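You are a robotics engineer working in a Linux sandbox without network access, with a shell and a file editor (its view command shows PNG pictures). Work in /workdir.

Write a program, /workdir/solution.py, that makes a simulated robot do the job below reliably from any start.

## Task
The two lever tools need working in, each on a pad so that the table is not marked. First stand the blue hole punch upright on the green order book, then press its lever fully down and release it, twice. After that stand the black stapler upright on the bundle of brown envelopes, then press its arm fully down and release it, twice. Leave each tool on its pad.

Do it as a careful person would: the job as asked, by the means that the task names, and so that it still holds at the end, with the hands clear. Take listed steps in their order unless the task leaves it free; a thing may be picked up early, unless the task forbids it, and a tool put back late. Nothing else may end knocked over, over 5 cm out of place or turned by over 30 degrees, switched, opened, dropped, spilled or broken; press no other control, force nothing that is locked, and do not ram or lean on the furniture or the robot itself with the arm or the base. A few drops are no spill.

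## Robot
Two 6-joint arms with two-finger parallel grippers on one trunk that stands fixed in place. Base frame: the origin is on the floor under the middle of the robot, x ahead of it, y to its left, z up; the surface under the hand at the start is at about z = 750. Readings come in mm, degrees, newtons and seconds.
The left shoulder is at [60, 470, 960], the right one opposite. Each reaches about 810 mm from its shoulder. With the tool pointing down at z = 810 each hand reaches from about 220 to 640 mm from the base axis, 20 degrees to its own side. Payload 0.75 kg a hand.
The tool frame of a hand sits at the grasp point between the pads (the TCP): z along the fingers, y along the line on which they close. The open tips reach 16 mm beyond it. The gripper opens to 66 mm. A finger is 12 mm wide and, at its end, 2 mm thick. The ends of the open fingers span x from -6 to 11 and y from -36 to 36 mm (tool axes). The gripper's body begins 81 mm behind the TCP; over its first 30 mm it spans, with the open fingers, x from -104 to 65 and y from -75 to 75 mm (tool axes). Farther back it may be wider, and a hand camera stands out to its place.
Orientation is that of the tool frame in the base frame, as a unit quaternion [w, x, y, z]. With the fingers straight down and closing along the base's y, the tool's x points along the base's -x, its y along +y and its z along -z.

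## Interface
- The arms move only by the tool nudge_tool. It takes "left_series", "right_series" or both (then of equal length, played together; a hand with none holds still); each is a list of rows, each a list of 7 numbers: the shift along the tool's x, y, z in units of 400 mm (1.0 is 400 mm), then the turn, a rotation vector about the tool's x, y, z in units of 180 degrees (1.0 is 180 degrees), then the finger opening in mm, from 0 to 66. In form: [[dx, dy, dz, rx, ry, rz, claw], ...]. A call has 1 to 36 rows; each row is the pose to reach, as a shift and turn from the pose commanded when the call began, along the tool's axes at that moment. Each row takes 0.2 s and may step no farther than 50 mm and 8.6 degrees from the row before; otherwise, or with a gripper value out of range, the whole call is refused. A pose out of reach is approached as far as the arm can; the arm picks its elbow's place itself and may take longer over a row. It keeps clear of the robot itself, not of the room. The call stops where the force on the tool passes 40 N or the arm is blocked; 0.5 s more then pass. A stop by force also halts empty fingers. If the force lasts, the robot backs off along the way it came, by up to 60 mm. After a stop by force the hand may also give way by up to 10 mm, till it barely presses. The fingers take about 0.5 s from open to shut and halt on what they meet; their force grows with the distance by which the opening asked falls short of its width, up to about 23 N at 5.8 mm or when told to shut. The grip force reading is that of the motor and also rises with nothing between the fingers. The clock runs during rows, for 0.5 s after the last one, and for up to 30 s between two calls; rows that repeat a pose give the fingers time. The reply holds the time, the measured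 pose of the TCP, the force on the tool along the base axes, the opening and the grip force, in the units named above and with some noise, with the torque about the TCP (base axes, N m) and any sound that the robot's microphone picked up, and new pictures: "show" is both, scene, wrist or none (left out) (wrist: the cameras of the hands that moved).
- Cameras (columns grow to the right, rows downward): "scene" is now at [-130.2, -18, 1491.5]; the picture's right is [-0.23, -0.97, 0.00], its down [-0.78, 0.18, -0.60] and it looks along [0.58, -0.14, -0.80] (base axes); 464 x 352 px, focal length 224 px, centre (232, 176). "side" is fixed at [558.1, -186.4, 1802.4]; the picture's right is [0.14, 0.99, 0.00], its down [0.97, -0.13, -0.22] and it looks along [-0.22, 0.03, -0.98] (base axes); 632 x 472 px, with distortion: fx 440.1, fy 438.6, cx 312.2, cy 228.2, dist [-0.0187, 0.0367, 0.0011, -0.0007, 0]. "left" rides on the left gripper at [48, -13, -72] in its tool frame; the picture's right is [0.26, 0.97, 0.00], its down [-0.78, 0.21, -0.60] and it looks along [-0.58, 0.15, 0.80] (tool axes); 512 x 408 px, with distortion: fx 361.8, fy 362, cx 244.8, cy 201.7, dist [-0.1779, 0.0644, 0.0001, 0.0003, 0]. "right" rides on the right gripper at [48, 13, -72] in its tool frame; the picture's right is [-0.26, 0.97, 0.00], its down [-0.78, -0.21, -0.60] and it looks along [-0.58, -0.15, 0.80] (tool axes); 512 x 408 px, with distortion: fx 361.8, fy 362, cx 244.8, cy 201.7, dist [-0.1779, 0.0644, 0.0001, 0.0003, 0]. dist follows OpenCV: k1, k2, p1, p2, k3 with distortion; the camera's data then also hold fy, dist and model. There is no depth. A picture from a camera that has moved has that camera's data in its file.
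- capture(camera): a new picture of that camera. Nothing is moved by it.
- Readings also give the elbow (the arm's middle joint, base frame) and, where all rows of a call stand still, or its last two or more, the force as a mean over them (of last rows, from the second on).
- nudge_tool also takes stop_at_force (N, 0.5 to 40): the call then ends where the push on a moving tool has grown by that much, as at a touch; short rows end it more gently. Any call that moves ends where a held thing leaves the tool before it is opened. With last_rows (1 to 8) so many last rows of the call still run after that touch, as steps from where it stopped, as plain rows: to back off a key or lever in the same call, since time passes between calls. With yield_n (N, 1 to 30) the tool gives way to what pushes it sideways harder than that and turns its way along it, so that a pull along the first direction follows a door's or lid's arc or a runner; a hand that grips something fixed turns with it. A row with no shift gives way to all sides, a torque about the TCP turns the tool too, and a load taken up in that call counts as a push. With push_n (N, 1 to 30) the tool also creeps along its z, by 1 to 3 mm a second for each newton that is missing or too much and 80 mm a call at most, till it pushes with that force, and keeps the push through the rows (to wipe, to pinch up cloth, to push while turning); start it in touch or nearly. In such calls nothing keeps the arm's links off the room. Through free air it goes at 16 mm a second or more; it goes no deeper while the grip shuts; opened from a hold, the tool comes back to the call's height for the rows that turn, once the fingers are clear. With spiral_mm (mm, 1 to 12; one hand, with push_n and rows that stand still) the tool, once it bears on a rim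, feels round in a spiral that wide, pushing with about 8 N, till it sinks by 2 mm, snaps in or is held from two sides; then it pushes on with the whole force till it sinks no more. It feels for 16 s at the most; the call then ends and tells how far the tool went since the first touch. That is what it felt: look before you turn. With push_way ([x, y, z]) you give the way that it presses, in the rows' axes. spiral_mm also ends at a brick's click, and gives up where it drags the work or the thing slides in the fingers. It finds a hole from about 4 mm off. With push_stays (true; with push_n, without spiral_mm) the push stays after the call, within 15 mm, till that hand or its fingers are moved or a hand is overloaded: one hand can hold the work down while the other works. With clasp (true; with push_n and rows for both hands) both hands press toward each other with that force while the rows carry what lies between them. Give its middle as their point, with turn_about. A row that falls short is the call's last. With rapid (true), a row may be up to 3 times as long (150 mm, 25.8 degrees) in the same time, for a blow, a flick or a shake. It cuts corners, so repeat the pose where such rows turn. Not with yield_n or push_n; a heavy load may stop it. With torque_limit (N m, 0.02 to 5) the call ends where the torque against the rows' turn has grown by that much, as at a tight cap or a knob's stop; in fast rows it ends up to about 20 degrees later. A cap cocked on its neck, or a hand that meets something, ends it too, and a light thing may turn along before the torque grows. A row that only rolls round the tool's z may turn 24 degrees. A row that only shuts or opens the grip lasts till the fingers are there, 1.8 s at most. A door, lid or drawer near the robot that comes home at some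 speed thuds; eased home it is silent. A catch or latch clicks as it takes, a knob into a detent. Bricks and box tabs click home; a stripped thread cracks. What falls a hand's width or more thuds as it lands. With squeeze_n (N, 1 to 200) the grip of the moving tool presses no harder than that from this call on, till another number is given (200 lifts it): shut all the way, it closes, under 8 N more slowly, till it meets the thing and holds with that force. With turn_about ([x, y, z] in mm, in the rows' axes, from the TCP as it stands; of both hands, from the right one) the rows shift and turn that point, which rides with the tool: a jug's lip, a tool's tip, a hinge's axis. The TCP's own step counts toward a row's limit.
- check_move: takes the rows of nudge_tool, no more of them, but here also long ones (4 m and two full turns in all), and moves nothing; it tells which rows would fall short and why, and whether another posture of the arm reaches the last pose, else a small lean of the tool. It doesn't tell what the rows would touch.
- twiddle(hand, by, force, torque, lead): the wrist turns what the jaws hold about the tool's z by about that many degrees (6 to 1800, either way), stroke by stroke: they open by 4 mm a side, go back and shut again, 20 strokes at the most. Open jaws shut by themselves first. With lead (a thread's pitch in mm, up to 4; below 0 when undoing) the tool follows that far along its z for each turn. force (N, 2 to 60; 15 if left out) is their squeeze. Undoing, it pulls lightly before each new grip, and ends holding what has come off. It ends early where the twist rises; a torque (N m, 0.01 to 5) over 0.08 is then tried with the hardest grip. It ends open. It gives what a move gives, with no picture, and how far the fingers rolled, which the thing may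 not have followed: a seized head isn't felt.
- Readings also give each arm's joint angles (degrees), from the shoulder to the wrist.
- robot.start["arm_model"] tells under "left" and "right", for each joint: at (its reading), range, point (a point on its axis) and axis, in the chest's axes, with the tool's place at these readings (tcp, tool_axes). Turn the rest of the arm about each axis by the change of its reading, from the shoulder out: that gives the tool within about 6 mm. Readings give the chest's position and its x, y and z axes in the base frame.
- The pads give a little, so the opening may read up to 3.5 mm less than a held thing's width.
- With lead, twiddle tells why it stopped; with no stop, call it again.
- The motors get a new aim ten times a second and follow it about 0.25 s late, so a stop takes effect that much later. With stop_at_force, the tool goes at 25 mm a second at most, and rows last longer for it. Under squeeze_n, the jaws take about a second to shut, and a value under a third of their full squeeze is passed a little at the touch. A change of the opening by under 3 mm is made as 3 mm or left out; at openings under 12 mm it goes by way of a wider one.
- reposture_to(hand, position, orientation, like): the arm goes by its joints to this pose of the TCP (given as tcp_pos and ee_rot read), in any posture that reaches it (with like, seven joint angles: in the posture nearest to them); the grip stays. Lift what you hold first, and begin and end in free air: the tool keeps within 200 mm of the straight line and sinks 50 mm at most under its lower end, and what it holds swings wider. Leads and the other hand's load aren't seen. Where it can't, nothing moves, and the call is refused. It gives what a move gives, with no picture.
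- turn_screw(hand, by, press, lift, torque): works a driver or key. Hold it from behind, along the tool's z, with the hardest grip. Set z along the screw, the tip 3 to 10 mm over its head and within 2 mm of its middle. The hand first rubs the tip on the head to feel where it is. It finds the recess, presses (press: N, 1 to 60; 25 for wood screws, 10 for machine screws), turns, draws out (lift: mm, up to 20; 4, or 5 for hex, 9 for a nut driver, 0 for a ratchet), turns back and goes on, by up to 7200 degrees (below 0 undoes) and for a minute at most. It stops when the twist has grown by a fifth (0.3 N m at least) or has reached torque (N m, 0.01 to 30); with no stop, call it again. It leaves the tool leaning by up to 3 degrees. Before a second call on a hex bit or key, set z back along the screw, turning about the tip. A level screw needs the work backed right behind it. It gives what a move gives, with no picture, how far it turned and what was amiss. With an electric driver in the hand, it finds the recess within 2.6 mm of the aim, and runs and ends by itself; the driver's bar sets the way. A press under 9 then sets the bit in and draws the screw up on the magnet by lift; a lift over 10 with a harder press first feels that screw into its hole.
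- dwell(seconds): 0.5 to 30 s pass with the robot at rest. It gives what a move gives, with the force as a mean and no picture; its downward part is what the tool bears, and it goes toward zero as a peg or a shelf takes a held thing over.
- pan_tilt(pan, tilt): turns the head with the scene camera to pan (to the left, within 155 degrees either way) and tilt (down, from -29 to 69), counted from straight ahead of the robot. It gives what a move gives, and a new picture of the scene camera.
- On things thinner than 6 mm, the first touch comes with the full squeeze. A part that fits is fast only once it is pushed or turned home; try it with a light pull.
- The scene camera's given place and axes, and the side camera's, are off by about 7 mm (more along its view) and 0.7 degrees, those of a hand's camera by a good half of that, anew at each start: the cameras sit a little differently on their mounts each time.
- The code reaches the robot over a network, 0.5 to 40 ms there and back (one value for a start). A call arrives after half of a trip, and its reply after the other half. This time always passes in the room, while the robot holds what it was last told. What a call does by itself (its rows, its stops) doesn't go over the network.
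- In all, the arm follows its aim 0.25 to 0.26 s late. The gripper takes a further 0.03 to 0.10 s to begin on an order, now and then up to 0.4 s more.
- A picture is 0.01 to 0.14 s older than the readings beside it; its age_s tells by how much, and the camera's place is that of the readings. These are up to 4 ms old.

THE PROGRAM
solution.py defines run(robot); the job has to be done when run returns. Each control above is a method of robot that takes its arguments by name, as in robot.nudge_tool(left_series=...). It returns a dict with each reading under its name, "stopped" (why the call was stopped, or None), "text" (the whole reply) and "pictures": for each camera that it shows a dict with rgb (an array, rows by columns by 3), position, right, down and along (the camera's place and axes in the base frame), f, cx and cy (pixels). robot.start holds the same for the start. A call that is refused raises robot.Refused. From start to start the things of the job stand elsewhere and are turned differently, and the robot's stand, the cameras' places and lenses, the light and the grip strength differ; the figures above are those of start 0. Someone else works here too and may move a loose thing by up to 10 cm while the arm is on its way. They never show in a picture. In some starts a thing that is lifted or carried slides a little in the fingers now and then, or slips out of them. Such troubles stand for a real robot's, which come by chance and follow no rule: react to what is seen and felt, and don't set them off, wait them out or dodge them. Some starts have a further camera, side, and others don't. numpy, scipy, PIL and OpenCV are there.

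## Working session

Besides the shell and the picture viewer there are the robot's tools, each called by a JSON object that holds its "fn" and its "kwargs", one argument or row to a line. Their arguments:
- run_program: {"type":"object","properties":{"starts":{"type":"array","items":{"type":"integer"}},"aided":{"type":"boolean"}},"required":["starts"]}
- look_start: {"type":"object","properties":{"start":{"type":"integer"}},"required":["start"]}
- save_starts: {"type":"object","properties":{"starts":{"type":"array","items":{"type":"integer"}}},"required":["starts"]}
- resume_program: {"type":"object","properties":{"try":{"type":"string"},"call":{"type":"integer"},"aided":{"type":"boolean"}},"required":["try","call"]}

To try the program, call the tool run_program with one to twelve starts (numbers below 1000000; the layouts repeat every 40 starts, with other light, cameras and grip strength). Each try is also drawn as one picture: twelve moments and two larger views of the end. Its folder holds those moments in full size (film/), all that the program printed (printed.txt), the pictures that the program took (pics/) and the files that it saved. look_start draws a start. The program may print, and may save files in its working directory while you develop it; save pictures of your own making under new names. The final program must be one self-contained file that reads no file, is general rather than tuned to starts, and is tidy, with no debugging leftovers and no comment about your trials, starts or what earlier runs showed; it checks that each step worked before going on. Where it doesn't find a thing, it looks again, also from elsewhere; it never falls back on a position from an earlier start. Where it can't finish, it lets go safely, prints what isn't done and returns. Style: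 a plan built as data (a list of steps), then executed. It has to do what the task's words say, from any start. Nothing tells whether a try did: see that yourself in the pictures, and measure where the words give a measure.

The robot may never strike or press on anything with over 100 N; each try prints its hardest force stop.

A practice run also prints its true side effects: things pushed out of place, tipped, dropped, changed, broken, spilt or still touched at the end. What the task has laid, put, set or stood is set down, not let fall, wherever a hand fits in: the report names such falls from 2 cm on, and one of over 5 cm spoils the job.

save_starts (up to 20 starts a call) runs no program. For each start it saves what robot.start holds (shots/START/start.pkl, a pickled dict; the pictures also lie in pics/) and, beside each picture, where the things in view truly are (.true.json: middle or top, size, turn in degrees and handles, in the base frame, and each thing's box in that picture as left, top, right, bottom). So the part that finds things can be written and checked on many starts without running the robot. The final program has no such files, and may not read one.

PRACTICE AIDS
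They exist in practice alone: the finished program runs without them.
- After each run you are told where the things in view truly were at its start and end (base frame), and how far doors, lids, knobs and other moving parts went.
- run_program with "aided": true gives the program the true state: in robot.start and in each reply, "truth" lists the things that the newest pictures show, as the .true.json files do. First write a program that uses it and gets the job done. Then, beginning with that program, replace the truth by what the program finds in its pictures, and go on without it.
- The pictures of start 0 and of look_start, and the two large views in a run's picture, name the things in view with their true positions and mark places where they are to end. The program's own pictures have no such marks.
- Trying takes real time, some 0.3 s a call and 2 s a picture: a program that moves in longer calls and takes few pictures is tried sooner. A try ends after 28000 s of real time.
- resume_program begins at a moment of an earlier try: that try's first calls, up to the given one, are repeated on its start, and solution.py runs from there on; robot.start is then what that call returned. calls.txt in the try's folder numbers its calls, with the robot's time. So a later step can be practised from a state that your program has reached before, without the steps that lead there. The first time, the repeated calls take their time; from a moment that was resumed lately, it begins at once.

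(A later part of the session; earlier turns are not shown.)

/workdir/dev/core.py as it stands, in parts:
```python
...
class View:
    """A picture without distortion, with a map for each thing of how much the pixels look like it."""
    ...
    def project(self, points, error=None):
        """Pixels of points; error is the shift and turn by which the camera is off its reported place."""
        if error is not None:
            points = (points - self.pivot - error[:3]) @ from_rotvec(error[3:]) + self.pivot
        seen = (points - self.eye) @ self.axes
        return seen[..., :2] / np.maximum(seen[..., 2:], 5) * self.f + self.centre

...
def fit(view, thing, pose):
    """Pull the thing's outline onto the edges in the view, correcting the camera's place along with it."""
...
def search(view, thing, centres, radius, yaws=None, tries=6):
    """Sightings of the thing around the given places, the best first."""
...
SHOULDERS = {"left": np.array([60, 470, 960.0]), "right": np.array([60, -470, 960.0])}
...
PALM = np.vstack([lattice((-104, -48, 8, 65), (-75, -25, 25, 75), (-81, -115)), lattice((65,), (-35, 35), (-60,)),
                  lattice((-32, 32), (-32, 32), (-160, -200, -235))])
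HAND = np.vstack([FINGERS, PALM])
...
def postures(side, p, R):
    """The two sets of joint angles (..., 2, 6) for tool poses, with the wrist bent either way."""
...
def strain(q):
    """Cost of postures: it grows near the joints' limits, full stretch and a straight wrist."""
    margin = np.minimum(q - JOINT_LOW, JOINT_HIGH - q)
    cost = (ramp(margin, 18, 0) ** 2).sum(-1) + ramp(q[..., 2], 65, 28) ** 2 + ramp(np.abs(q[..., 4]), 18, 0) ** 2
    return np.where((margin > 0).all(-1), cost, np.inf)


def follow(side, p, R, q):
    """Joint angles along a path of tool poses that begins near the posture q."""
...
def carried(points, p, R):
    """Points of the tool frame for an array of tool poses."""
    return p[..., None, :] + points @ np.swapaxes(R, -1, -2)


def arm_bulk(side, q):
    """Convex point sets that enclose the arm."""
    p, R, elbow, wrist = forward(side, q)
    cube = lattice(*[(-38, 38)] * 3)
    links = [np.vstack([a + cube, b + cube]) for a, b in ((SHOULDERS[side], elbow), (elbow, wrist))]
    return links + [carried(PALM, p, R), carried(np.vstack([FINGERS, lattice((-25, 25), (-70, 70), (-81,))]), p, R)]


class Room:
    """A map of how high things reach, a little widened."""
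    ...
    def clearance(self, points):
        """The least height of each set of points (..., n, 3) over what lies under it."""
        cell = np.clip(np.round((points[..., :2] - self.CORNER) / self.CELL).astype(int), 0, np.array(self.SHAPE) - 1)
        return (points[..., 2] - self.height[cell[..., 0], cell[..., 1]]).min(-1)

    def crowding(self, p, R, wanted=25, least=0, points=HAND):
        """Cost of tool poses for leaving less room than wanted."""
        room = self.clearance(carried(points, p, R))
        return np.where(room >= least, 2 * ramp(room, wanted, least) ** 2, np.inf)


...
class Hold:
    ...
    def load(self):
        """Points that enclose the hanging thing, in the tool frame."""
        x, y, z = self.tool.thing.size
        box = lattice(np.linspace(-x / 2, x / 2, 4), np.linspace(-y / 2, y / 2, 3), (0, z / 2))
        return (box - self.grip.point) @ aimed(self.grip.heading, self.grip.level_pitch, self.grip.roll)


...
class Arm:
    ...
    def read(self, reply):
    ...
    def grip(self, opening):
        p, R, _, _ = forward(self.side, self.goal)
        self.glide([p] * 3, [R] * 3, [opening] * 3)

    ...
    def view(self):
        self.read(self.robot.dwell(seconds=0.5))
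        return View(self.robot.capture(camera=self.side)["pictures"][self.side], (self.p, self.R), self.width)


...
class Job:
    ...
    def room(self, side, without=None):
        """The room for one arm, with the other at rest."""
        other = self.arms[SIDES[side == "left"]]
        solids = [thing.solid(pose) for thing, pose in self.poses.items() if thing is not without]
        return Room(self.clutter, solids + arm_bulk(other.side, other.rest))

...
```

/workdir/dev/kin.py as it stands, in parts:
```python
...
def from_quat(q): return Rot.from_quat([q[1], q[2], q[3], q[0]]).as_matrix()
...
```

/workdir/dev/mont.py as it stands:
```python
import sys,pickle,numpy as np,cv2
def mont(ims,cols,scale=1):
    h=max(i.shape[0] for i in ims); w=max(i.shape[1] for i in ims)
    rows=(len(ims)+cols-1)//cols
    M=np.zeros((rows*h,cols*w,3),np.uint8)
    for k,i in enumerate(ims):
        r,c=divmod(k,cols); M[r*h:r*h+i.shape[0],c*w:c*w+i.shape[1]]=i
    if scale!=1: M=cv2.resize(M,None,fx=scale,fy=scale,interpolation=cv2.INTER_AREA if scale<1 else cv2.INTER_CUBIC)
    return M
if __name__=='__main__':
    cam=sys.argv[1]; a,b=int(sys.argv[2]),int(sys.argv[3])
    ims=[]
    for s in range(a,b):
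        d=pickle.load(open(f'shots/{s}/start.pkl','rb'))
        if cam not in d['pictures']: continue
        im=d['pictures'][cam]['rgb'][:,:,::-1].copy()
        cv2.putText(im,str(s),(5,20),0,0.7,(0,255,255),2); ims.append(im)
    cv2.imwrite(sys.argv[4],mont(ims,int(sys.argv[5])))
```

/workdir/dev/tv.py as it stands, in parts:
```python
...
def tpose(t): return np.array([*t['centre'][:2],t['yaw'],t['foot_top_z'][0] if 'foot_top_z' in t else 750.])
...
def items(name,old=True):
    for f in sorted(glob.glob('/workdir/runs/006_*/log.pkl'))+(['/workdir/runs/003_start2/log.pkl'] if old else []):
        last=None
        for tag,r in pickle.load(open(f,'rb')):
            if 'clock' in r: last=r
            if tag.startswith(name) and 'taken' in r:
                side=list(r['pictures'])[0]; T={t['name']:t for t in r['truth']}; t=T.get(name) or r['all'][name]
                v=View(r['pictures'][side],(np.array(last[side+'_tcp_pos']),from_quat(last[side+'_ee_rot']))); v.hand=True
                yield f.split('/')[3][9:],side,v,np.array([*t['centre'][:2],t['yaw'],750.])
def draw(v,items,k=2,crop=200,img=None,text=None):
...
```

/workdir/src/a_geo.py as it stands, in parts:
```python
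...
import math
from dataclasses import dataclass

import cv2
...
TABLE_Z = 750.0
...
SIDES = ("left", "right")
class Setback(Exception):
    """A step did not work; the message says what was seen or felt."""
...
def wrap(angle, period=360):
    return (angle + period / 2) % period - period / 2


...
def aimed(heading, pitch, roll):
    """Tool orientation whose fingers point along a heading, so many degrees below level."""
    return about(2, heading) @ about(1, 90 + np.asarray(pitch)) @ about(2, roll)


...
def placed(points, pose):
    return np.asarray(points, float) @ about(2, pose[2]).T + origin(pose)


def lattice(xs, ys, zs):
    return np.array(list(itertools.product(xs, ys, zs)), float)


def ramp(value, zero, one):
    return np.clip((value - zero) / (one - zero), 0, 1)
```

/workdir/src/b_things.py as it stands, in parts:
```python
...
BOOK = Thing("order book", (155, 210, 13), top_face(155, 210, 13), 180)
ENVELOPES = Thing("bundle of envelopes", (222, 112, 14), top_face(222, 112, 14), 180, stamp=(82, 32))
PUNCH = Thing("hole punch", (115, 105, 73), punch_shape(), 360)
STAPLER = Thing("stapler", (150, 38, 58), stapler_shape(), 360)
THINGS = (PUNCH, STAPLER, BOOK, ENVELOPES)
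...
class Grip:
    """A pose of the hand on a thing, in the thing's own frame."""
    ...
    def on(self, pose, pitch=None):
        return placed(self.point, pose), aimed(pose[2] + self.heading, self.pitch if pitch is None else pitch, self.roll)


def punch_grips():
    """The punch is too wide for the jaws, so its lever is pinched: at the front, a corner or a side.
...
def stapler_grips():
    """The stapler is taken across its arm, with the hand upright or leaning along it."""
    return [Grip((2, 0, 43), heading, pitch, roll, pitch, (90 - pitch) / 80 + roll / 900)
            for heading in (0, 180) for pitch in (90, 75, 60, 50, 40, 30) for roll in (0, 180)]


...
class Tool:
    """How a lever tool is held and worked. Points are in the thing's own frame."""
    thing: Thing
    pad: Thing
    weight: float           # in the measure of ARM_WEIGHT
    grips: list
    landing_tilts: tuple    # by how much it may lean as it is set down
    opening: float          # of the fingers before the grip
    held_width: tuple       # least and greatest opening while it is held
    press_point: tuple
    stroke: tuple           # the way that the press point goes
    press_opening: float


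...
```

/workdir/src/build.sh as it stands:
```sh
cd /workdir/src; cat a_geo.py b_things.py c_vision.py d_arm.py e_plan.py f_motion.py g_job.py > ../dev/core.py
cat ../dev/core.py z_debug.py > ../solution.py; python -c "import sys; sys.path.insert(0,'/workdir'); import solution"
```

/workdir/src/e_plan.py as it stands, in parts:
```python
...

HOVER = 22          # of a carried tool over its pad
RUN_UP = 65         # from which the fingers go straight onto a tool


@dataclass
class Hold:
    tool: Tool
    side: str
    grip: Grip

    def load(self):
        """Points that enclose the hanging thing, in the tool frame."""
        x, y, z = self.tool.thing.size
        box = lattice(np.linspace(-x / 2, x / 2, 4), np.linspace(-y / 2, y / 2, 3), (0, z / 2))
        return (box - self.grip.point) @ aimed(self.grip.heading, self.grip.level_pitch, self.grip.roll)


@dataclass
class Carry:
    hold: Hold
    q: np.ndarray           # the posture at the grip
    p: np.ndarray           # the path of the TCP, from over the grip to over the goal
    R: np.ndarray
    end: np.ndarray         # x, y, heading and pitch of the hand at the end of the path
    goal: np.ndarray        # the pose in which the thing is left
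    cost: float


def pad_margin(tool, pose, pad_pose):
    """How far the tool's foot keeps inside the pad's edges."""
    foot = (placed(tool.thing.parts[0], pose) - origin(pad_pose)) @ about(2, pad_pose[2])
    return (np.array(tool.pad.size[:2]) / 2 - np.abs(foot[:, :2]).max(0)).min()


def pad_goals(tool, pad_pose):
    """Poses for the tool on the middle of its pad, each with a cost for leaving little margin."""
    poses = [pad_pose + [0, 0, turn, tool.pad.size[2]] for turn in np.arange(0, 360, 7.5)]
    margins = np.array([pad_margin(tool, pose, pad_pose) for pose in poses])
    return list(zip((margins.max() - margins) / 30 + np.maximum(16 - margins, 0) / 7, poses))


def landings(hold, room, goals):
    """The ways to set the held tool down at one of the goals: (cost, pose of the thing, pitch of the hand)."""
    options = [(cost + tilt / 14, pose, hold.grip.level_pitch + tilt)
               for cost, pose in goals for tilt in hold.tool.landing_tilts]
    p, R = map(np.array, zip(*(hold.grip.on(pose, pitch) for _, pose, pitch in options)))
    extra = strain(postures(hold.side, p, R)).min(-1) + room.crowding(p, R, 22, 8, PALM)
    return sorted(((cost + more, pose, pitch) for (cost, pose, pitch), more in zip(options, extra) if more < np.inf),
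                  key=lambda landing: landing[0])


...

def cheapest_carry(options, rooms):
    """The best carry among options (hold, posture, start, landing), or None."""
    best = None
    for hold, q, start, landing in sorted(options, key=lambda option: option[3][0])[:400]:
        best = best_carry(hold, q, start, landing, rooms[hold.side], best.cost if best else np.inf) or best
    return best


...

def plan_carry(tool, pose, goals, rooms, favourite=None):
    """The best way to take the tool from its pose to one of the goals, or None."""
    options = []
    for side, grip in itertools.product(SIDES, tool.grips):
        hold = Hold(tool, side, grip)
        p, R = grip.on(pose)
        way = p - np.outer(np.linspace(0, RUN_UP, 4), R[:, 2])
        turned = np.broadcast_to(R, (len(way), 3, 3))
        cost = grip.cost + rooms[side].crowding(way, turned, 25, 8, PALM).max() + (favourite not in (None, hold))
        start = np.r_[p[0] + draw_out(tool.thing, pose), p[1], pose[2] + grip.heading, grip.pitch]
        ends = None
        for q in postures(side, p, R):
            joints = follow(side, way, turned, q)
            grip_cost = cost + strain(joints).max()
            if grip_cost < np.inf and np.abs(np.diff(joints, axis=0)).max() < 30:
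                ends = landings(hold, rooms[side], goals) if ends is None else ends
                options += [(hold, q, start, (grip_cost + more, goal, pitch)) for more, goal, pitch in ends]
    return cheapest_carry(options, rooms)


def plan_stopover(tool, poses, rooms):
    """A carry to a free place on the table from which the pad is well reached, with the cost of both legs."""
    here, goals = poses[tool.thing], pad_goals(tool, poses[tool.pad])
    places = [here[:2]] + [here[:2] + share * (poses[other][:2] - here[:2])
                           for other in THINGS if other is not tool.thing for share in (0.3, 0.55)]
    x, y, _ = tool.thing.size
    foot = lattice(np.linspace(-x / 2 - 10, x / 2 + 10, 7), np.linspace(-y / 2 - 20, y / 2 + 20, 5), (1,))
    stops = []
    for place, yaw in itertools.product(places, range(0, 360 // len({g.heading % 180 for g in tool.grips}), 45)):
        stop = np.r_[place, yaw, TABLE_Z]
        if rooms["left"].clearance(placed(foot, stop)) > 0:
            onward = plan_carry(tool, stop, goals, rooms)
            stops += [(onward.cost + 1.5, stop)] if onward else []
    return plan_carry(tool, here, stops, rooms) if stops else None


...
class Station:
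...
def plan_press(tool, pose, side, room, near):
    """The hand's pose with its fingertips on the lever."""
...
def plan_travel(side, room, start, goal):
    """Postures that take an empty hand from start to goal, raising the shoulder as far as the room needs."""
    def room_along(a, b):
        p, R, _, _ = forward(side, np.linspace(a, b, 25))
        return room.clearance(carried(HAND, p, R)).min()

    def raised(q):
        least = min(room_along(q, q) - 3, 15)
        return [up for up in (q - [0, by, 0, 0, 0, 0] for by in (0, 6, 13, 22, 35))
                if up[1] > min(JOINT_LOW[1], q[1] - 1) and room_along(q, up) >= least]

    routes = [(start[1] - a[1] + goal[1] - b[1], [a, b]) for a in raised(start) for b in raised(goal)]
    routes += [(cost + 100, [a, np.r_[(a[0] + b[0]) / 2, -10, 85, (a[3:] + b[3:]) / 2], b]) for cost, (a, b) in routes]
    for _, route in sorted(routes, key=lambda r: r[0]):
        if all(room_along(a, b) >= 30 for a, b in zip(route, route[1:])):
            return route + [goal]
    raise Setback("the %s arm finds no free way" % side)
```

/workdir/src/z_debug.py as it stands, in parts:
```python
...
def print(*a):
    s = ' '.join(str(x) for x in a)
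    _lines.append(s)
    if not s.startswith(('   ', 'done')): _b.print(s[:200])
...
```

```bash
cd /workdir/dev; cat > t10.py <<'E'
from tv import *
ims=[]
for s in (12,13,14,15,16,2):
    L=pickle.load(open(f'../runs/010_start{s}/log.pkl','rb')); last=None; row=[]
    caps=[]
    for i,(n,kw,r) in enumerate(L):
        if isinstance(r,str): continue
        if 'clock' in r: last=r
        if n=='capture' and kw['camera']!='scene': caps.append((i,last[kw['camera']+'_gripper_width'],r['pictures'][kw['camera']]['rgb']))
    idx=[k for k in range(1,len(caps)-1) if caps[k][1]>50 and caps[k+1][1]<45]
    for k in idx[:2]:
        for j in (k,k+1): ims.append(cv2.resize((255*(caps[j][2][::-1,::-1,::-1]/255)**.75).astype(np.uint8),None,fx=.6,fy=.6,interpolation=cv2.INTER_AREA))
cv2.imwrite('m1.png',mont(ims,4))
E
python t10.py
```

```text
(no output)
```

View /workdir/dev/m1.png

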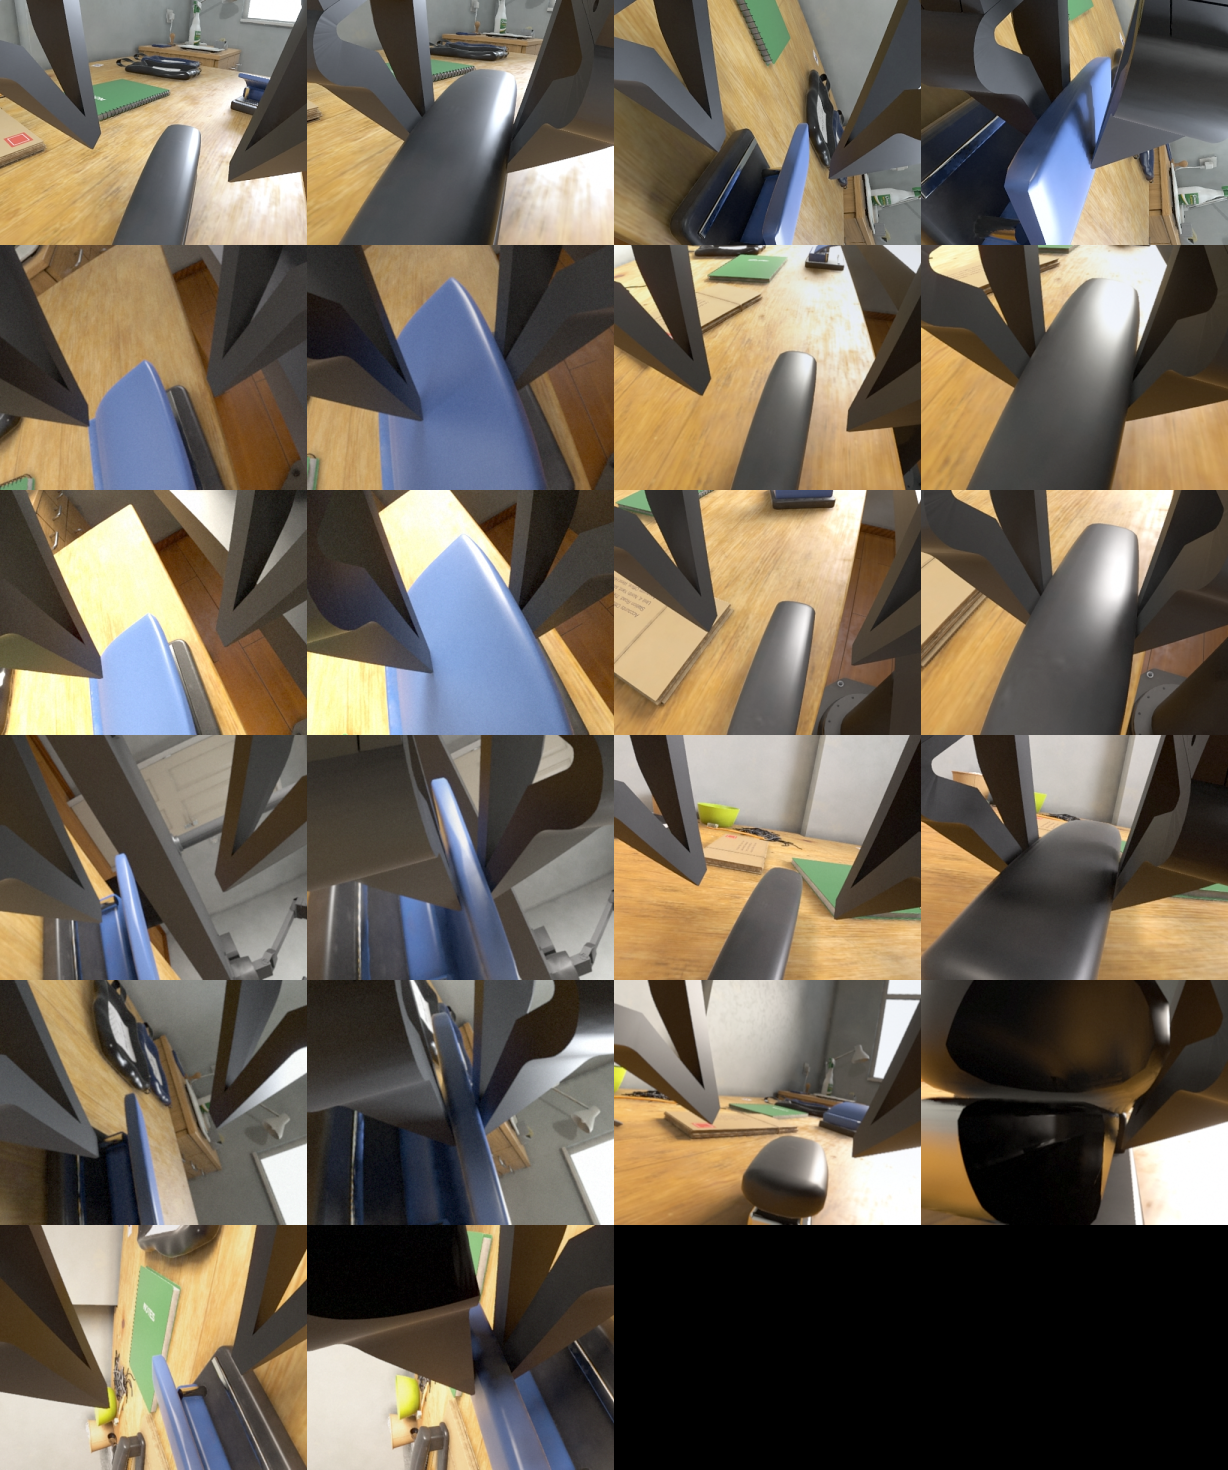

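```bash
cd /workdir/dev; cat > t11.py <<'E'
from tv import *
import re
rng=np.random.default_rng(0); ims=[]
def agree(view,thing,pose,error):
    mask=np.zeros(view.clear.shape,np.uint8)
    for part in thing.parts:
        cv2.fillConvexPoly(mask,cv2.convexHull(np.clip(view.project(placed(part,pose),error),-5e3,5e3).astype(np.int32)),1)
    ring=(cv2.dilate(mask,np.ones((61,61),np.uint8))>mask)&(view.clear>0); ins=(mask>0)&(view.clear>0)
    e=view.evidence[thing]
    return (e[ins].mean() if ins.sum()>500 else 0),(e[ring].mean() if ring.sum()>500 else 0)
for s in (0,10,12,13,14,15,16,2):
    L=pickle.load(open(f'../runs/010_start{s}/log.pkl','rb')); last=None; caps=[]
    D=open(f'../runs/010_start{s}/debug.txt').read().split('\n')
    for i,(n,kw,r) in enumerate(L):
        if isinstance(r,str): continue
        if 'clock' in r: last=r
        if n=='capture' and kw['camera']!='scene': caps.append((i,last,kw['camera'],r))
    for k in range(1,len(caps)-1):
        i,last,side,r=caps[k]; w=last[side+'_gripper_width']; w2=caps[k+1][1][side+'_gripper_width']
        if not(w>50 and w2<45): continue
        j=[n for n,l in enumerate(D) if l.startswith(f'   PIC call {i} ')][0]
        l=[l for l in D[:j] if l.startswith('   look')][-1]
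        th=STAPLER if 'stapler' in l else PUNCH
        pose=np.array([float(x) for x in re.search(r'\[(.*?)\]',l).group(1).split()])
        v=View(r['pictures'][side],(np.array(last[side+'_tcp_pos']),from_quat(last[side+'_ee_rot'])),w)
        f=fit(v,th,pose); d=f.pose-pose; d[:2]-=f.error[:2]; d[2]=wrap(d[2])
        out=f'{s:2d} {th.name[:4]} m{f.match:.2f} seen{f.seen:.2f} rel{f.match*max(f.seen,.6)/max(f.seen,.01):.2f} d{d[:3].round()} ag%.2f %.2f'%agree(v,th,f.pose,f.error)
        ims.append(draw(v,[(th,f.pose,f.error)],k=1,crop=0)[::2,::2]); ims.append(draw(v,[],k=1,crop=0,img=v.evidence[th])[::2,::2])
        F=[]
        for _ in range(30):
            a=rng.uniform(0,6.3); q=pose+[*(rng.uniform(35,100)*np.array([np.cos(a),np.sin(a)])),rng.uniform(-50,50),0]
            g=fit(v,th,q); e=g.pose-q; e[:2]-=g.error[:2]
            F.append((g.match*max(g.seen,.6)/max(g.seen,.05),np.hypot(*e[:2]),g.seen,np.subtract(*agree(v,th,g.pose,g.error))))
        F=np.array(F); F=F[(F[:,2]>.15)&(F[:,1]<15)]
        print(out,'| false',np.sort(F[:,0])[::-1][:3].round(2).tolist(),np.sort(F[:,3])[::-1][:3].round(2).tolist())
cv2.imwrite('m1.png',mont(ims,6,.8))
E
python t11.py
```

```text
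 0 stap m0.52 seen0.46 rel0.68 d[ 10. -11.  -1.] ag0.76 0.26 | false [0.0, 0.0, -0.0] [0.16, 0.06, 0.05]
 0 hole m0.69 seen0.63 rel0.69 d[ 2.  0. -0.] ag0.94 0.03 | false [0.44, 0.3, 0.25] [0.58, 0.4, 0.35]
10 stap m0.02 seen0.42 rel0.02 d[-16.   6.   6.] ag0.42 0.21 | false [0.11, 0.05, 0.05] [0.42, 0.24, 0.21]
10 hole m0.17 seen0.48 rel0.21 d[-4. 10.  1.] ag0.69 0.53 | false [0.04, 0.03, 0.03] [0.24, 0.18, 0.18]
12 stap m0.58 seen0.54 rel0.65 d[-5.  3.  0.] ag0.84 0.01 | false [0.08, 0.07, 0.0] [0.41, 0.34, -0.0]
12 hole m0.75 seen0.64 rel0.75 d[-1. -2. -2.] ag0.95 0.16 | false [0.38, 0.17, 0.05] [0.42, 0.23, 0.18]
13 hole m0.74 seen0.50 rel0.88 d[ 1. -2. -0.] ag0.99 0.00 | false [0.18, 0.13, 0.04] [0.61, 0.44, 0.19]
14 stap m0.66 seen0.59 rel0.68 d[0. 2. 1.] ag0.86 0.01 | false [0.07, 0.0, 0.0] [0.43, -0.04, -0.15]
14 hole m0.35 seen0.47 rel0.44 d[ 0. -2.  0.] ag0.84 0.01 | false [0.18, 0.13, 0.08] [0.74, 0.68, 0.58]
15 stap m0.75 seen0.62 rel0.75 d[-1. -6.  1.] ag0.80 0.01 | false [0.22, 0.05, 0.03] [0.54, 0.22, 0.16]
15 hole m0.03 seen0.55 rel0.03 d[-1. -5.  1.] ag0.87 0.72 | false [0.42, 0.17, 0.09] [0.43, 0.22, 0.21]
16 stap m0.75 seen0.53 rel0.84 d[-5.  4.  0.] ag0.98 0.03 | false [0.13, 0.05, 0.02] [0.46, 0.29, 0.04]
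16 hole m0.58 seen0.50 rel0.70 d[-3.  7.  4.] ag0.93 0.14 | false [0.46, 0.44, 0.08] [0.53, 0.46, 0.3]
 2 stap m0.05 seen0.60 rel0.05 d[ -2. -10.   2.] ag0.62 0.14 | false [0.05, 0.03, 0.03] [0.29, 0.2, 0.11]
 2 hole m0.48 seen0.66 rel0.48 d[ 1. -1.  1.] ag0.88 0.04 | false [0.57, 0.4, 0.15] [0.8, 0.63, 0.6]
```

View /workdir/dev/m1.png

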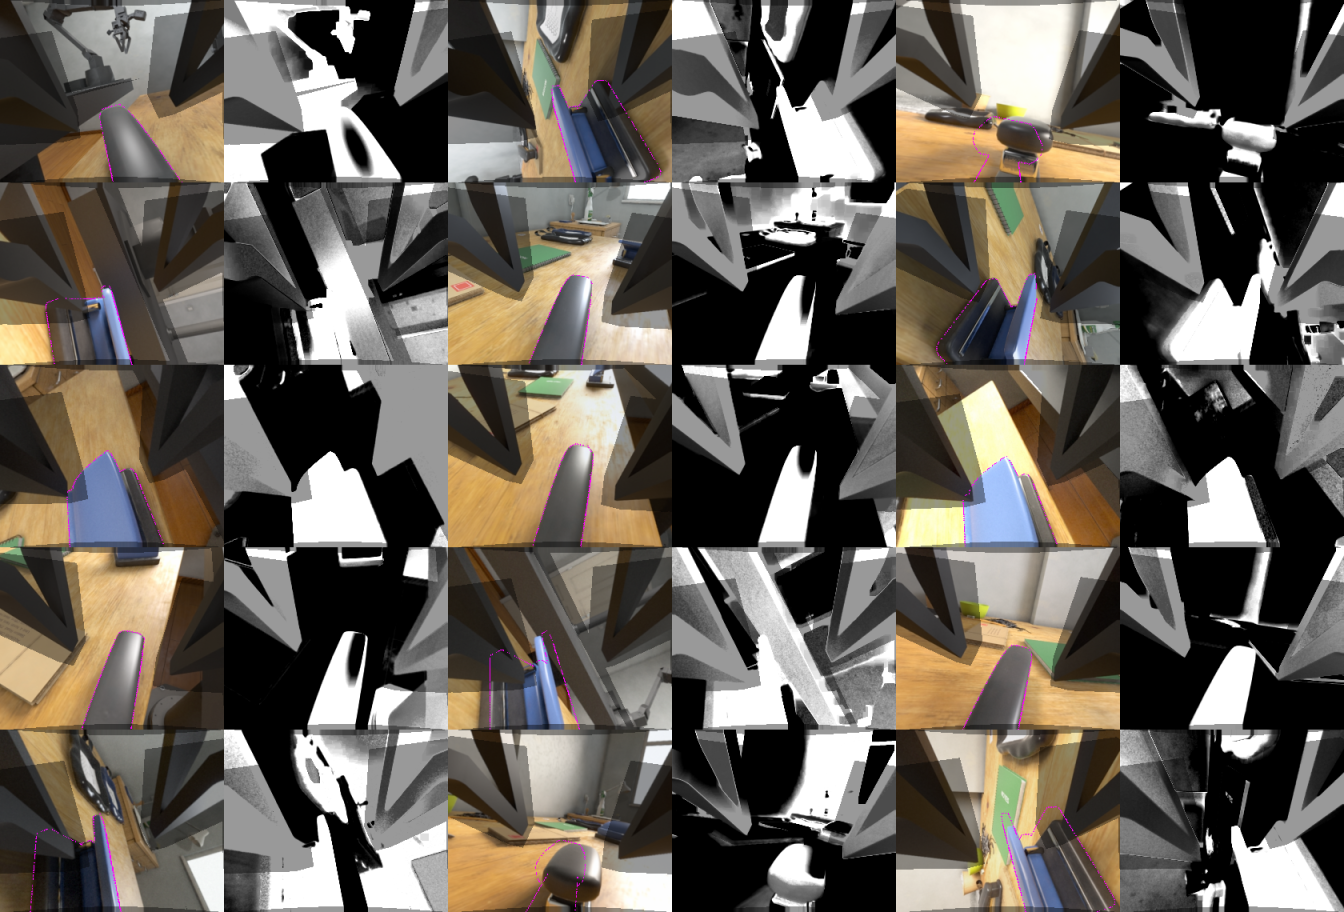

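```bash
cd /workdir/src; cp -r ../src ../dev/src_v1; python - <<'E'
import re
p='e_plan.py'; s=open(p).read()
a=s.index('HOVER = 22'); b=s.index('def pad_margin')
s=s[:a]+'''RUN_UP = 65         # from which the fingers go straight onto a tool


@dataclass(frozen=True)
class Hold:
    tool: Tool
    side: str
    grip: Grip

    @cached_property
    def load(self):
        """Points that enclose the hanging thing, in the tool frame."""
        x, y, z = self.tool.thing.size
        box = lattice(*(np.linspace(-side / 2, side / 2, 2 + side // 30) for side in (x, y)), (0, z / 2))
        return (box - self.grip.point) @ aimed(self.grip.heading, self.grip.level_pitch, self.grip.roll)

    def touchdown(self, pose, pitch):
        """The hand's pose in which the thing's lowest edge is where it belongs for that pose."""
        p, R = self.grip.on(pose, pitch)
        level = self.grip.on(pose, self.grip.level_pitch)[1]
        return p + (level - R) @ self.load[(self.load @ R[2]).argmin()], R


@dataclass
class Carry:
    hold: Hold
    q: np.ndarray           # the posture at the grip
    p: np.ndarray           # the path of the TCP, from over the grip to over the goal
    R: np.ndarray
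    joints: np.ndarray
    states: np.ndarray      # x, y, heading and pitch of the hand along the path
    goal: np.ndarray        # the pose in which the thing is left
    cost: float


'''+s[b:]
a=s.index('def landings'); b=s.index('def cheapest_carry')
s=s[:a]+'''def laden_strain(q):
    """Near full stretch the joints' friction under a load passes for a collision."""
    return strain(q) + 4 * ramp(q[..., 2], 75, 45) ** 2


def landings(hold, room, goals):
    """The ways to set the held tool down at one of the goals: (cost, pose of the thing, pitch of the hand)."""
    options = [(cost + tilt / 10, pose, hold.grip.level_pitch + tilt)
               for cost, pose in goals for tilt in hold.tool.landing_tilts]
    p, R = map(np.array, zip(*(hold.grip.on(pose, pitch) for _, pose, pitch in options)))
    extra = laden_strain(postures(hold.side, p, R)).min(-1) + room.crowding(p, R, 22, 8, PALM)
    return sorted(((cost + more, pose, pitch) for (cost, pose, pitch), more in zip(options, extra) if more < np.inf),
                  key=lambda landing: landing[0])


def carry_states(start, end, bow, lead):
    """x, y, heading and pitch from start to end, bowing sideways; a lead over 1 puts the change of pitch off."""
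    change = end - start
    s = np.linspace(0, 1, 2 + int(max(np.hypot(*change[:2]) / 14, abs(change[2]) / 4, abs(change[3]) / 2, 2)))
    aside = np.array([-change[1], change[0]]) / max(np.hypot(*change[:2]), 1)
    xy = start[:2] + np.outer(s, change[:2]) + np.outer(np.sin(np.pi * s), bow * aside)
    return np.c_[xy, start[2] + s * change[2], start[3] + s ** lead * change[3]]


def low_path(hold, states, room):
    """Tool poses that keep hand and load just clear of the room, and the load's height over the table."""
    p, R = np.c_[states[:, :2], np.zeros(len(states))], aimed(states[:, 2], states[:, 3], hold.grip.roll)
    load = carried(hold.load, p, R)
    on_table, on_top = TABLE_Z - load[..., 2].min(-1), -room.clearance(load)
    needed = np.maximum(on_top + np.where(on_top > on_table + 1, *hold.tool.hover), 14 - room.clearance(carried(HAND, p, R)))
    steps = np.arange(len(p))
    p[:, 2] = (needed - 7 * np.abs(steps[:, None] - steps)).max(1)
    return p, R, p[:, 2] - on_table


def best_carry(hold, q, start, landing, room, bound=np.inf):
    """The best path for a held tool from start (x, y, heading, pitch) to a landing, if one costs under the bound."""
    base, goal, pitch = landing
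    best = None
    spot = hold.touchdown(goal, pitch)[0][:2]
    turn = wrap(goal[2] + hold.grip.heading - start[2])
    for bow, by, lead in itertools.product((0, 60, -60, 120, -120), (turn, turn - math.copysign(360, turn)), (0.55, 1, 2)):
        cost = base + abs(bow) / 150 + abs(by) / 200 + lead / 20
        if cost >= bound or abs(by) > 270 or (lead > 0.6 and pitch == start[3]):
            continue
        states = carry_states(start, np.r_[spot, start[2] + by, pitch], bow, lead)
        p, R, height = low_path(hold, states, room)
        joints = follow(hold.side, p, R, q)
        steps = np.abs(np.diff(joints, axis=0, prepend=[q])).max(1)
        if steps[0] > 45 or steps[1:].max() > 20:
            continue
        tilt = states[:, 3] - hold.grip.level_pitch
        excess = height - hold.tool.hover[1]
        cost += 0.5 * laden_strain(joints).max() + max(excess.max() - 22, 0) / 20 + (excess * tilt).max() / 600
        if cost < bound:
            best, bound = Carry(hold, q, p, R, joints, states, goal, cost), cost
    return best


'''+s[b:]
s=s.replace('''def plan_carry(tool, pose, goals, rooms, favourite=None):
    """The best way to take the tool from its pose to one of the goals, or None."""''','''def plan_carry(tool, pose, goals, rooms, penalties):
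    """The best way to take the tool from its pose to one of the goals, or None. Some holds may bear penalties."""''')
s=s.replace("+ (favourite not in (None, hold))","+ penalties[hold]")
s=s.replace("grip_cost = cost + strain(joints).max()","grip_cost = cost + max(strain(joints).max(), laden_strain(q))")
s=s.replace("def plan_stopover(tool, poses, rooms):","def plan_stopover(tool, poses, rooms, penalties):")
s=s.replace("""        if rooms["left"].clearance(placed(foot, stop)) > 0:
            onward = plan_carry(tool, stop, goals, rooms)""","""        if place[0] > 330 and rooms["left"].clearance(placed(foot, stop)) > 0:
            onward = plan_carry(tool, stop, goals, rooms, Counter())""")
s=s.replace("return plan_carry(tool, here, stops, rooms) if stops else None","return plan_carry(tool, here, stops, rooms, penalties) if stops else None")
a=s.index('    routes = [(start[1]')
s=s[:a]+'''    routes = [(start[1] - a[1] + goal[1] - b[1], [a, b]) for a in raised(start) for b in raised(goal)]
    routes += [(cost + 100, [a, np.r_[(a[0] + b[0]) / 2, -10, 85, (a[3:] + b[3:]) / 2], b]) for cost, (a, b) in routes]
    for least in (30, min(room_along(start, start), 18) - 3):
        for _, route in sorted(routes, key=lambda r: r[0]):
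            if all(room_along(a, b) >= least for a, b in zip(route, route[1:])):
                return route + [goal]
    raise Setback("the %s arm finds no free way" % side)
'''
open(p,'w').write(s)

p='a_geo.py'; s=open(p).read()
s=s.replace("from dataclasses import dataclass\n","from collections import Counter\nfrom dataclasses import dataclass\nfrom functools import cached_property\n")
open(p,'w').write(s)

p='b_things.py'; s=open(p).read()
s=s.replace('''    """The stapler is taken across its arm, with the hand upright or leaning along it."""
    return [Grip((2, 0, 43), heading, pitch, roll, pitch, (90 - pitch) / 80 + roll / 900)
            for heading in (0, 180) for pitch in (90, 75, 60, 50, 40, 30) for roll in (0, 180)]''','''    """The stapler is taken across its arm, with the hand upright or leaning along it as far as its camera allows."""
    return [Grip((2, 0, 43), heading, pitch, roll, pitch, (90 - pitch) / 80 + roll / 900)
            for heading, roll, lowest in ((0, 0, 55), (180, 0, 40), (0, 180, 40), (180, 180, 40))
            for pitch in (90, 75, 65, 55, 47, 40) if pitch >= lowest]''')
a=s.index('    landing_tilts: tuple')
s=s[:a]+'''    hover: tuple            # by how much it is carried over other things, and over the bare table
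    landing_tilts: tuple    # by how much it may lean as it is set down
    opening: float          # of the fingers before the grip
    held_width: tuple       # least and greatest opening while it is held
    press_point: tuple
    stroke: tuple           # the way that the press point goes
    press_opening: float


PUNCH_TOOL = Tool(PUNCH, BOOK, weight=0.93, grips=punch_grips(), hover=(16, 13), landing_tilts=(0, 7, 14), opening=54,
                  held_width=(4, 16), press_point=(0, -32, 70.5), stroke=(0, -7, -18.5), press_opening=0)
STAPLER_TOOL = Tool(STAPLER, ENVELOPES, weight=0.61, grips=stapler_grips(), hover=(26, 20), landing_tilts=(0,), opening=66,
                    held_width=(26, 42), press_point=(-30, 0, 57.5), stroke=(-4, 0, -14), press_opening=13)
TOOLS = (PUNCH_TOOL, STAPLER_TOOL)
'''
open(p,'w').write(s)
E
cat > ../dev/tp.py <<'E'
from tv import *
def layout(s):
    T={}
    for f in glob.glob(f'/workdir/shots/{s}/pics/*.true.json'):
        for t in json.load(open(f))['things']: T[t['name']]=t
    return {th:tpose(T[th.name]) for th in THINGS}
def rooms(P,tool):
    out={}
    for side in SIDES:
        o=SIDES[side=='left']; q=postures(o,SHOULDERS[o]+[150,0,10],aimed(0,90,0))[0]
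        out[side]=Room(np.zeros(Room.SHAPE),[placed(np.vstack(t.parts),P[t]) for t in THINGS if t is not tool.thing]+arm_bulk(o,q))
    return out
if __name__=='__main__':
  rng=np.random.default_rng(int(sys.argv[1])); jit=float(sys.argv[2])
  for s in range(int(sys.argv[3]),int(sys.argv[4])):
    P=layout(s); out=f'{s:2d}'
    for t in P: P[t][:2]+=rng.uniform(-jit,jit,2)
    for tool in (PUNCH_TOOL,STAPLER_TOOL):
        pp=P[tool.pad]; t0=time.time()
        Rm=rooms(P,tool); c=plan_carry(tool,P[tool.thing],pad_goals(tool,pp),Rm,Counter())
        if not c or c.cost>4:
            c2=plan_stopover(tool,P,Rm,Counter())
            if c2 and (not c or c2.cost<c.cost): print('   stopover',tool.thing.name,c and round(c.cost,1),round(c2.cost,1),c2.hold.side,c2.hold.grip.pitch,P[tool.thing],c2.goal); P[tool.thing]=c2.goal; c=plan_carry(tool,P[tool.thing],pad_goals(tool,pp),Rm,Counter())
        if not c: out+=' | NONE'+' '*60; continue
        h=c.hold; J=c.joints; lo=carried(h.load,c.p,c.R)[...,2].min(-1)-750; tl=c.states[:,3]-h.grip.level_pitch
        out+=f" | {h.side[0]} p{h.grip.pitch:.0f} h{h.grip.heading:3.0f} r{h.grip.roll:4.0f} c{c.cost:.1f} m{pad_margin(tool,c.goal,pp):3.0f} z{lo.max():.0f} t{tl[lo>22].max():2.0f} {c.q[2]:3.0f} {J[-1][2]:3.0f} e{tl[-1]:.0f} {time.time()-t0:.1f}s"
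        P[tool.thing]=c.goal
        st=plan_press(tool,c.goal,h.side,Rm[h.side],J[-1]); out+=f" P{-math.degrees(math.asin(st.R[2,2])):.0f} {st.q[2]:.0f} {st.cost:.1f}"
    print(out)
E
sh build.sh; cd ../dev; (python tp.py 0 0 0 20 > /tmp/a.txt & python tp.py 0 0 20 40 > /tmp/b.txt; wait; cat /tmp/a.txt /tmp/b.txt)
```

```text
 0 | r p17 h 90 r  90 c0.9 m 20 z29 t 1 129 114 e0 0.6s P80 70 0.9 | r p40 h180 r   0 c3.8 m 21 z40 t 0  99  58 e0 0.1s P35 53 3.0
 1 | r p54 h 90 r  90 c3.3 m 20 z29 t17  80  87 e0 0.8s P70 62 1.2 | l p40 h180 r   0 c4.6 m  0 z40 t 0  83  68 e0 0.4s P42 68 1.2
 2 | r p17 h 90 r  90 c0.7 m 25 z29 t 1 135  92 e0 0.6s P60 74 1.2 | l p40 h  0 r 180 c5.3 m  6 z40 t 0 133  62 e0 1.4s P60 60 1.7
 3 | r p17 h 90 r  90 c0.9 m 20 z29 t 2 114  88 e0 0.7s P50 73 1.2 | l p40 h180 r   0 c0.8 m 36 z40 t 0 137  85 e0 0.1s P42 76 1.2
 4 | r p17 h 90 r  90 c0.7 m 20 z29 t 1 105  93 e0 0.9s P90 60 0.7 | l p55 h  0 r   0 c0.7 m 29 z40 t 0 123  73 e0 0.1s P90 61 0.3
 5 | r p17 h 90 r  90 c1.0 m 20 z29 t 1 127 106 e0 0.7s P70 75 1.0 | r p40 h  0 r 180 c4.2 m 21 z40 t 0 120  61 e0 2.0s P50 67 1.9
   stopover stapler 9.2 2.8 right 75 [270.  19. -85. 750.] [356.4 -46.4 315.  750. ]
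 6 | r p17 h 90 r  90 c0.6 m 20 z29 t 1 149 107 e0 0.7s P90 62 0.8 | l p55 h  0 r   0 c0.8 m 36 z40 t 0  84  68 e0 3.8s P70 62 0.6
 7 | r p44 h 69 r  85 c2.8 m 20 z29 t 8  78 104 e0 0.9s P70 66 1.1 | l p47 h  0 r 180 c3.5 m 14 z40 t 0 100  61 e0 0.2s P60 65 1.7
 8 | r p54 h111 r -85 c3.4 m 20 z29 t20  69 117 e0 0.5s P90 58 1.1 | l p40 h180 r   0 c5.7 m  6 z40 t 0  82  59 e0 2.5s P35 58 2.4
   stopover stapler 12.3 3.7 left 90 [334. 187.  12. 750.] [403.3 112.  225.  750. ]
 9 | r p17 h 90 r  90 c0.9 m 20 z29 t 1  95  92 e0 0.6s P60 66 1.5 | r p40 h180 r   0 c1.4 m 29 z40 t 0  70  71 e0 2.9s P42 69 1.3
   stopover stapler 9.9 8.0 left 90 [396. 170. -17. 750.] [396. 170.  45. 750.]
10 | r p24 h 90 r  90 c1.0 m 25 z29 t 4 105  92 e0 0.7s P90 64 0.6 | l p40 h180 r   0 c6.1 m  0 z40 t 0  85  61 e0 2.2s P35 61 2.0
11 | r p17 h 90 r  90 c0.8 m 20 z29 t 1 111  84 e0 0.7s P50 69 1.3 | l p55 h  0 r   0 c1.9 m 29 z40 t 0 117  68 e0 0.1s P70 62 0.6
12 | r p44 h111 r -85 c2.6 m 25 z29 t12  78  92 e0 0.6s P50 75 1.3 | l p55 h180 r   0 c0.9 m 36 z40 t 0 129  73 e0 0.1s P50 69 0.9
13 | r p64 h 90 r  90 c2.9 m 20 z29 t16 139 106 e0 0.4s P80 66 1.0 | l p75 h180 r   0 c0.6 m 36 z40 t 0 120  72 e0 0.1s P80 61 0.3
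14 | r p64 h 90 r  90 c2.6 m 25 z29 t20 144 115 e0 0.3s P90 80 0.9 | l p55 h180 r   0 c1.0 m 21 z40 t 0 138  72 e0 0.1s P60 65 0.7
15 | r p17 h 90 r  90 c1.1 m 25 z29 t 1 109  91 e0 0.6s P70 66 1.1 | l p90 h  0 r   0 c0.5 m 36 z40 t 0 115  72 e0 0.1s P90 81 0.1
   stopover stapler 7.1 4.8 left 90 [338.  96. 158. 750.] [338.  96.  90. 750.]
16 | r p24 h 90 r  90 c1.3 m 20 z29 t 3  90  93 e0 0.5s P80 61 1.0 | l p40 h180 r   0 c2.9 m 14 z40 t 0 119  66 e0 1.5s P42 53 2.1
17 | l p33 h156 r -75 c4.6 m 20 z29 t17  88  87 e14 2.3s P60 64 1.1 | l p90 h180 r   0 c0.7 m 36 z40 t 0 152 120 e0 0.1s P90 115 0.0
18 | r p64 h 90 r  90 c3.0 m 20 z29 t12 106  85 e0 0.6s P60 68 1.2 | l p47 h  0 r 180 c1.2 m 36 z40 t 0 113  69 e0 0.1s P70 60 1.5
19 | r p44 h 69 r  85 c2.8 m 25 z29 t11  68 111 e0 0.6s P80 64 1.1 | l p75 h180 r   0 c0.6 m 36 z40 t 0 141  79 e0 0.1s P70 74 0.4
20 | r p24 h 69 r  85 c1.3 m 25 z29 t 4 108  93 e0 0.7s P70 65 1.0 | l p47 h180 r   0 c1.5 m 29 z40 t 0 143  70 e0 0.1s P42 65 1.3
21 | r p44 h 90 r  90 c1.9 m 25 z29 t11  78 101 e0 0.5s P90 64 0.7 | l p40 h  0 r 180 c5.6 m 14 z40 t 0  92  56 e0 1.5s P50 65 1.9
22 | r p17 h 90 r  90 c0.7 m 19 z29 t 1 138  79 e0 0.4s P60 64 1.1 | l p55 h  0 r   0 c3.7 m 21 z40 t 0 112  56 e0 0.1s P60 65 0.7
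   stopover stapler 7.3 4.0 right 90 [ 290.  -74. -125.  750.] [367.7 -56.9 135.  750. ]
23 | r p54 h 90 r  90 c2.9 m 20 z29 t21  90 127 e0 0.4s P90 84 0.9 | l p40 h180 r   0 c1.9 m 21 z40 t 0  91  66 e0 3.2s P35 61 1.9
24 | r p64 h 90 r  90 c2.7 m 25 z29 t12 132  76 e0 0.5s P50 68 1.7 | l p40 h180 r   0 c0.7 m 36 z40 t 0 132  75 e0 0.1s P42 68 1.1
25 | r p54 h 69 r  85 c3.2 m 25 z29 t11  86  95 e0 0.9s P60 67 1.3 | l p55 h  0 r   0 c0.5 m 36 z40 t 0 143  74 e0 0.1s P70 70 0.5
26 | r p54 h 69 r  85 c3.0 m 25 z29 t15  79 114 e0 0.8s P90 70 0.8 | l p90 h180 r   0 c0.1 m 36 z40 t 0  95  75 e0 0.1s P90 65 0.1
   stopover stapler 6.1 4.3 left 90 [294. 101. -33. 750.] [382.8  95.3  90.  750. ]
27 | r p24 h 69 r  85 c1.0 m 25 z29 t 5 126  92 e0 0.6s P90 61 0.7 | l p40 h180 r   0 c2.2 m 14 z40 t 0 111  69 e0 4.3s P42 66 1.3
28 | r p17 h 90 r  90 c0.9 m 20 z29 t 1 147 111 e0 0.5s P80 65 1.0 | l p75 h180 r   0 c0.5 m 36 z40 t 0 109  73 e0 0.1s P80 62 0.3
29 | r p24 h111 r  95 c1.4 m 25 z29 t 7 151 126 e0 0.5s P90 74 0.8 | l p40 h180 r   0 c1.8 m 29 z40 t 0  91  67 e0 0.1s P35 62 1.7
30 | r p44 h 90 r -90 c2.1 m 25 z29 t11  73 102 e0 0.5s P60 72 1.2 | l p55 h  0 r   0 c0.7 m 36 z40 t 0 108  74 e0 0.1s P70 70 0.5
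31 | r p44 h 90 r -90 c2.0 m 20 z29 t10  83  81 e0 0.5s P50 65 1.3 | l p47 h180 r   0 c1.6 m 36 z40 t 0  77  67 e0 0.1s P42 62 1.3
32 | r p44 h 69 r  85 c2.6 m 20 z29 t 8  75  86 e0 0.6s P50 71 1.3 | l p55 h  0 r 180 c1.3 m 36 z40 t 0  82  78 e0 0.1s P80 60 1.3
33 | r p24 h111 r -85 c1.4 m 20 z29 t 7  92 101 e0 0.6s P70 66 1.1 | l p47 h  0 r 180 c1.8 m 21 z40 t 0 119  68 e0 0.1s P60 69 1.7
34 | r p24 h131 r -81 c2.7 m 20 z29 t10 137 123 e7 0.5s P90 67 0.8 | l p40 h180 r   0 c2.4 m 21 z40 t 0  96  66 e0 0.1s P35 62 1.7
35 | r p17 h 90 r  90 c0.6 m 25 z29 t 1 121  98 e0 0.5s P70 63 1.2 | l p65 h180 r   0 c0.7 m 36 z40 t 0 149  73 e0 0.1s P60 69 0.6
36 | r p33 h 90 r -90 c1.6 m 25 z29 t11  80  90 e0 0.6s P70 62 1.1 | l p40 h180 r   0 c0.9 m 36 z40 t 0 123  86 e0 0.1s P42 73 1.2
37 | r p64 h 90 r  90 c3.3 m 20 z29 t18  98 116 e0 0.4s P80 66 1.3 | l p40 h180 r   0 c7.5 m-10 z40 t 0  90  64 e0 2.7s P35 59 1.9
38 | r p17 h 90 r  90 c0.4 m 25 z29 t 1 137  89 e0 0.5s P80 64 0.8 | l p65 h  0 r   0 c0.9 m 36 z40 t 0  85  80 e0 0.1s P90 60 0.3
39 | r p24 h111 r  95 c1.6 m 19 z29 t 4 149  74 e0 0.5s P70 64 0.9 | l p47 h180 r   0 c2.6 m 21 z40 t 0  67  65 e0 0.1s P42 61 1.4
```

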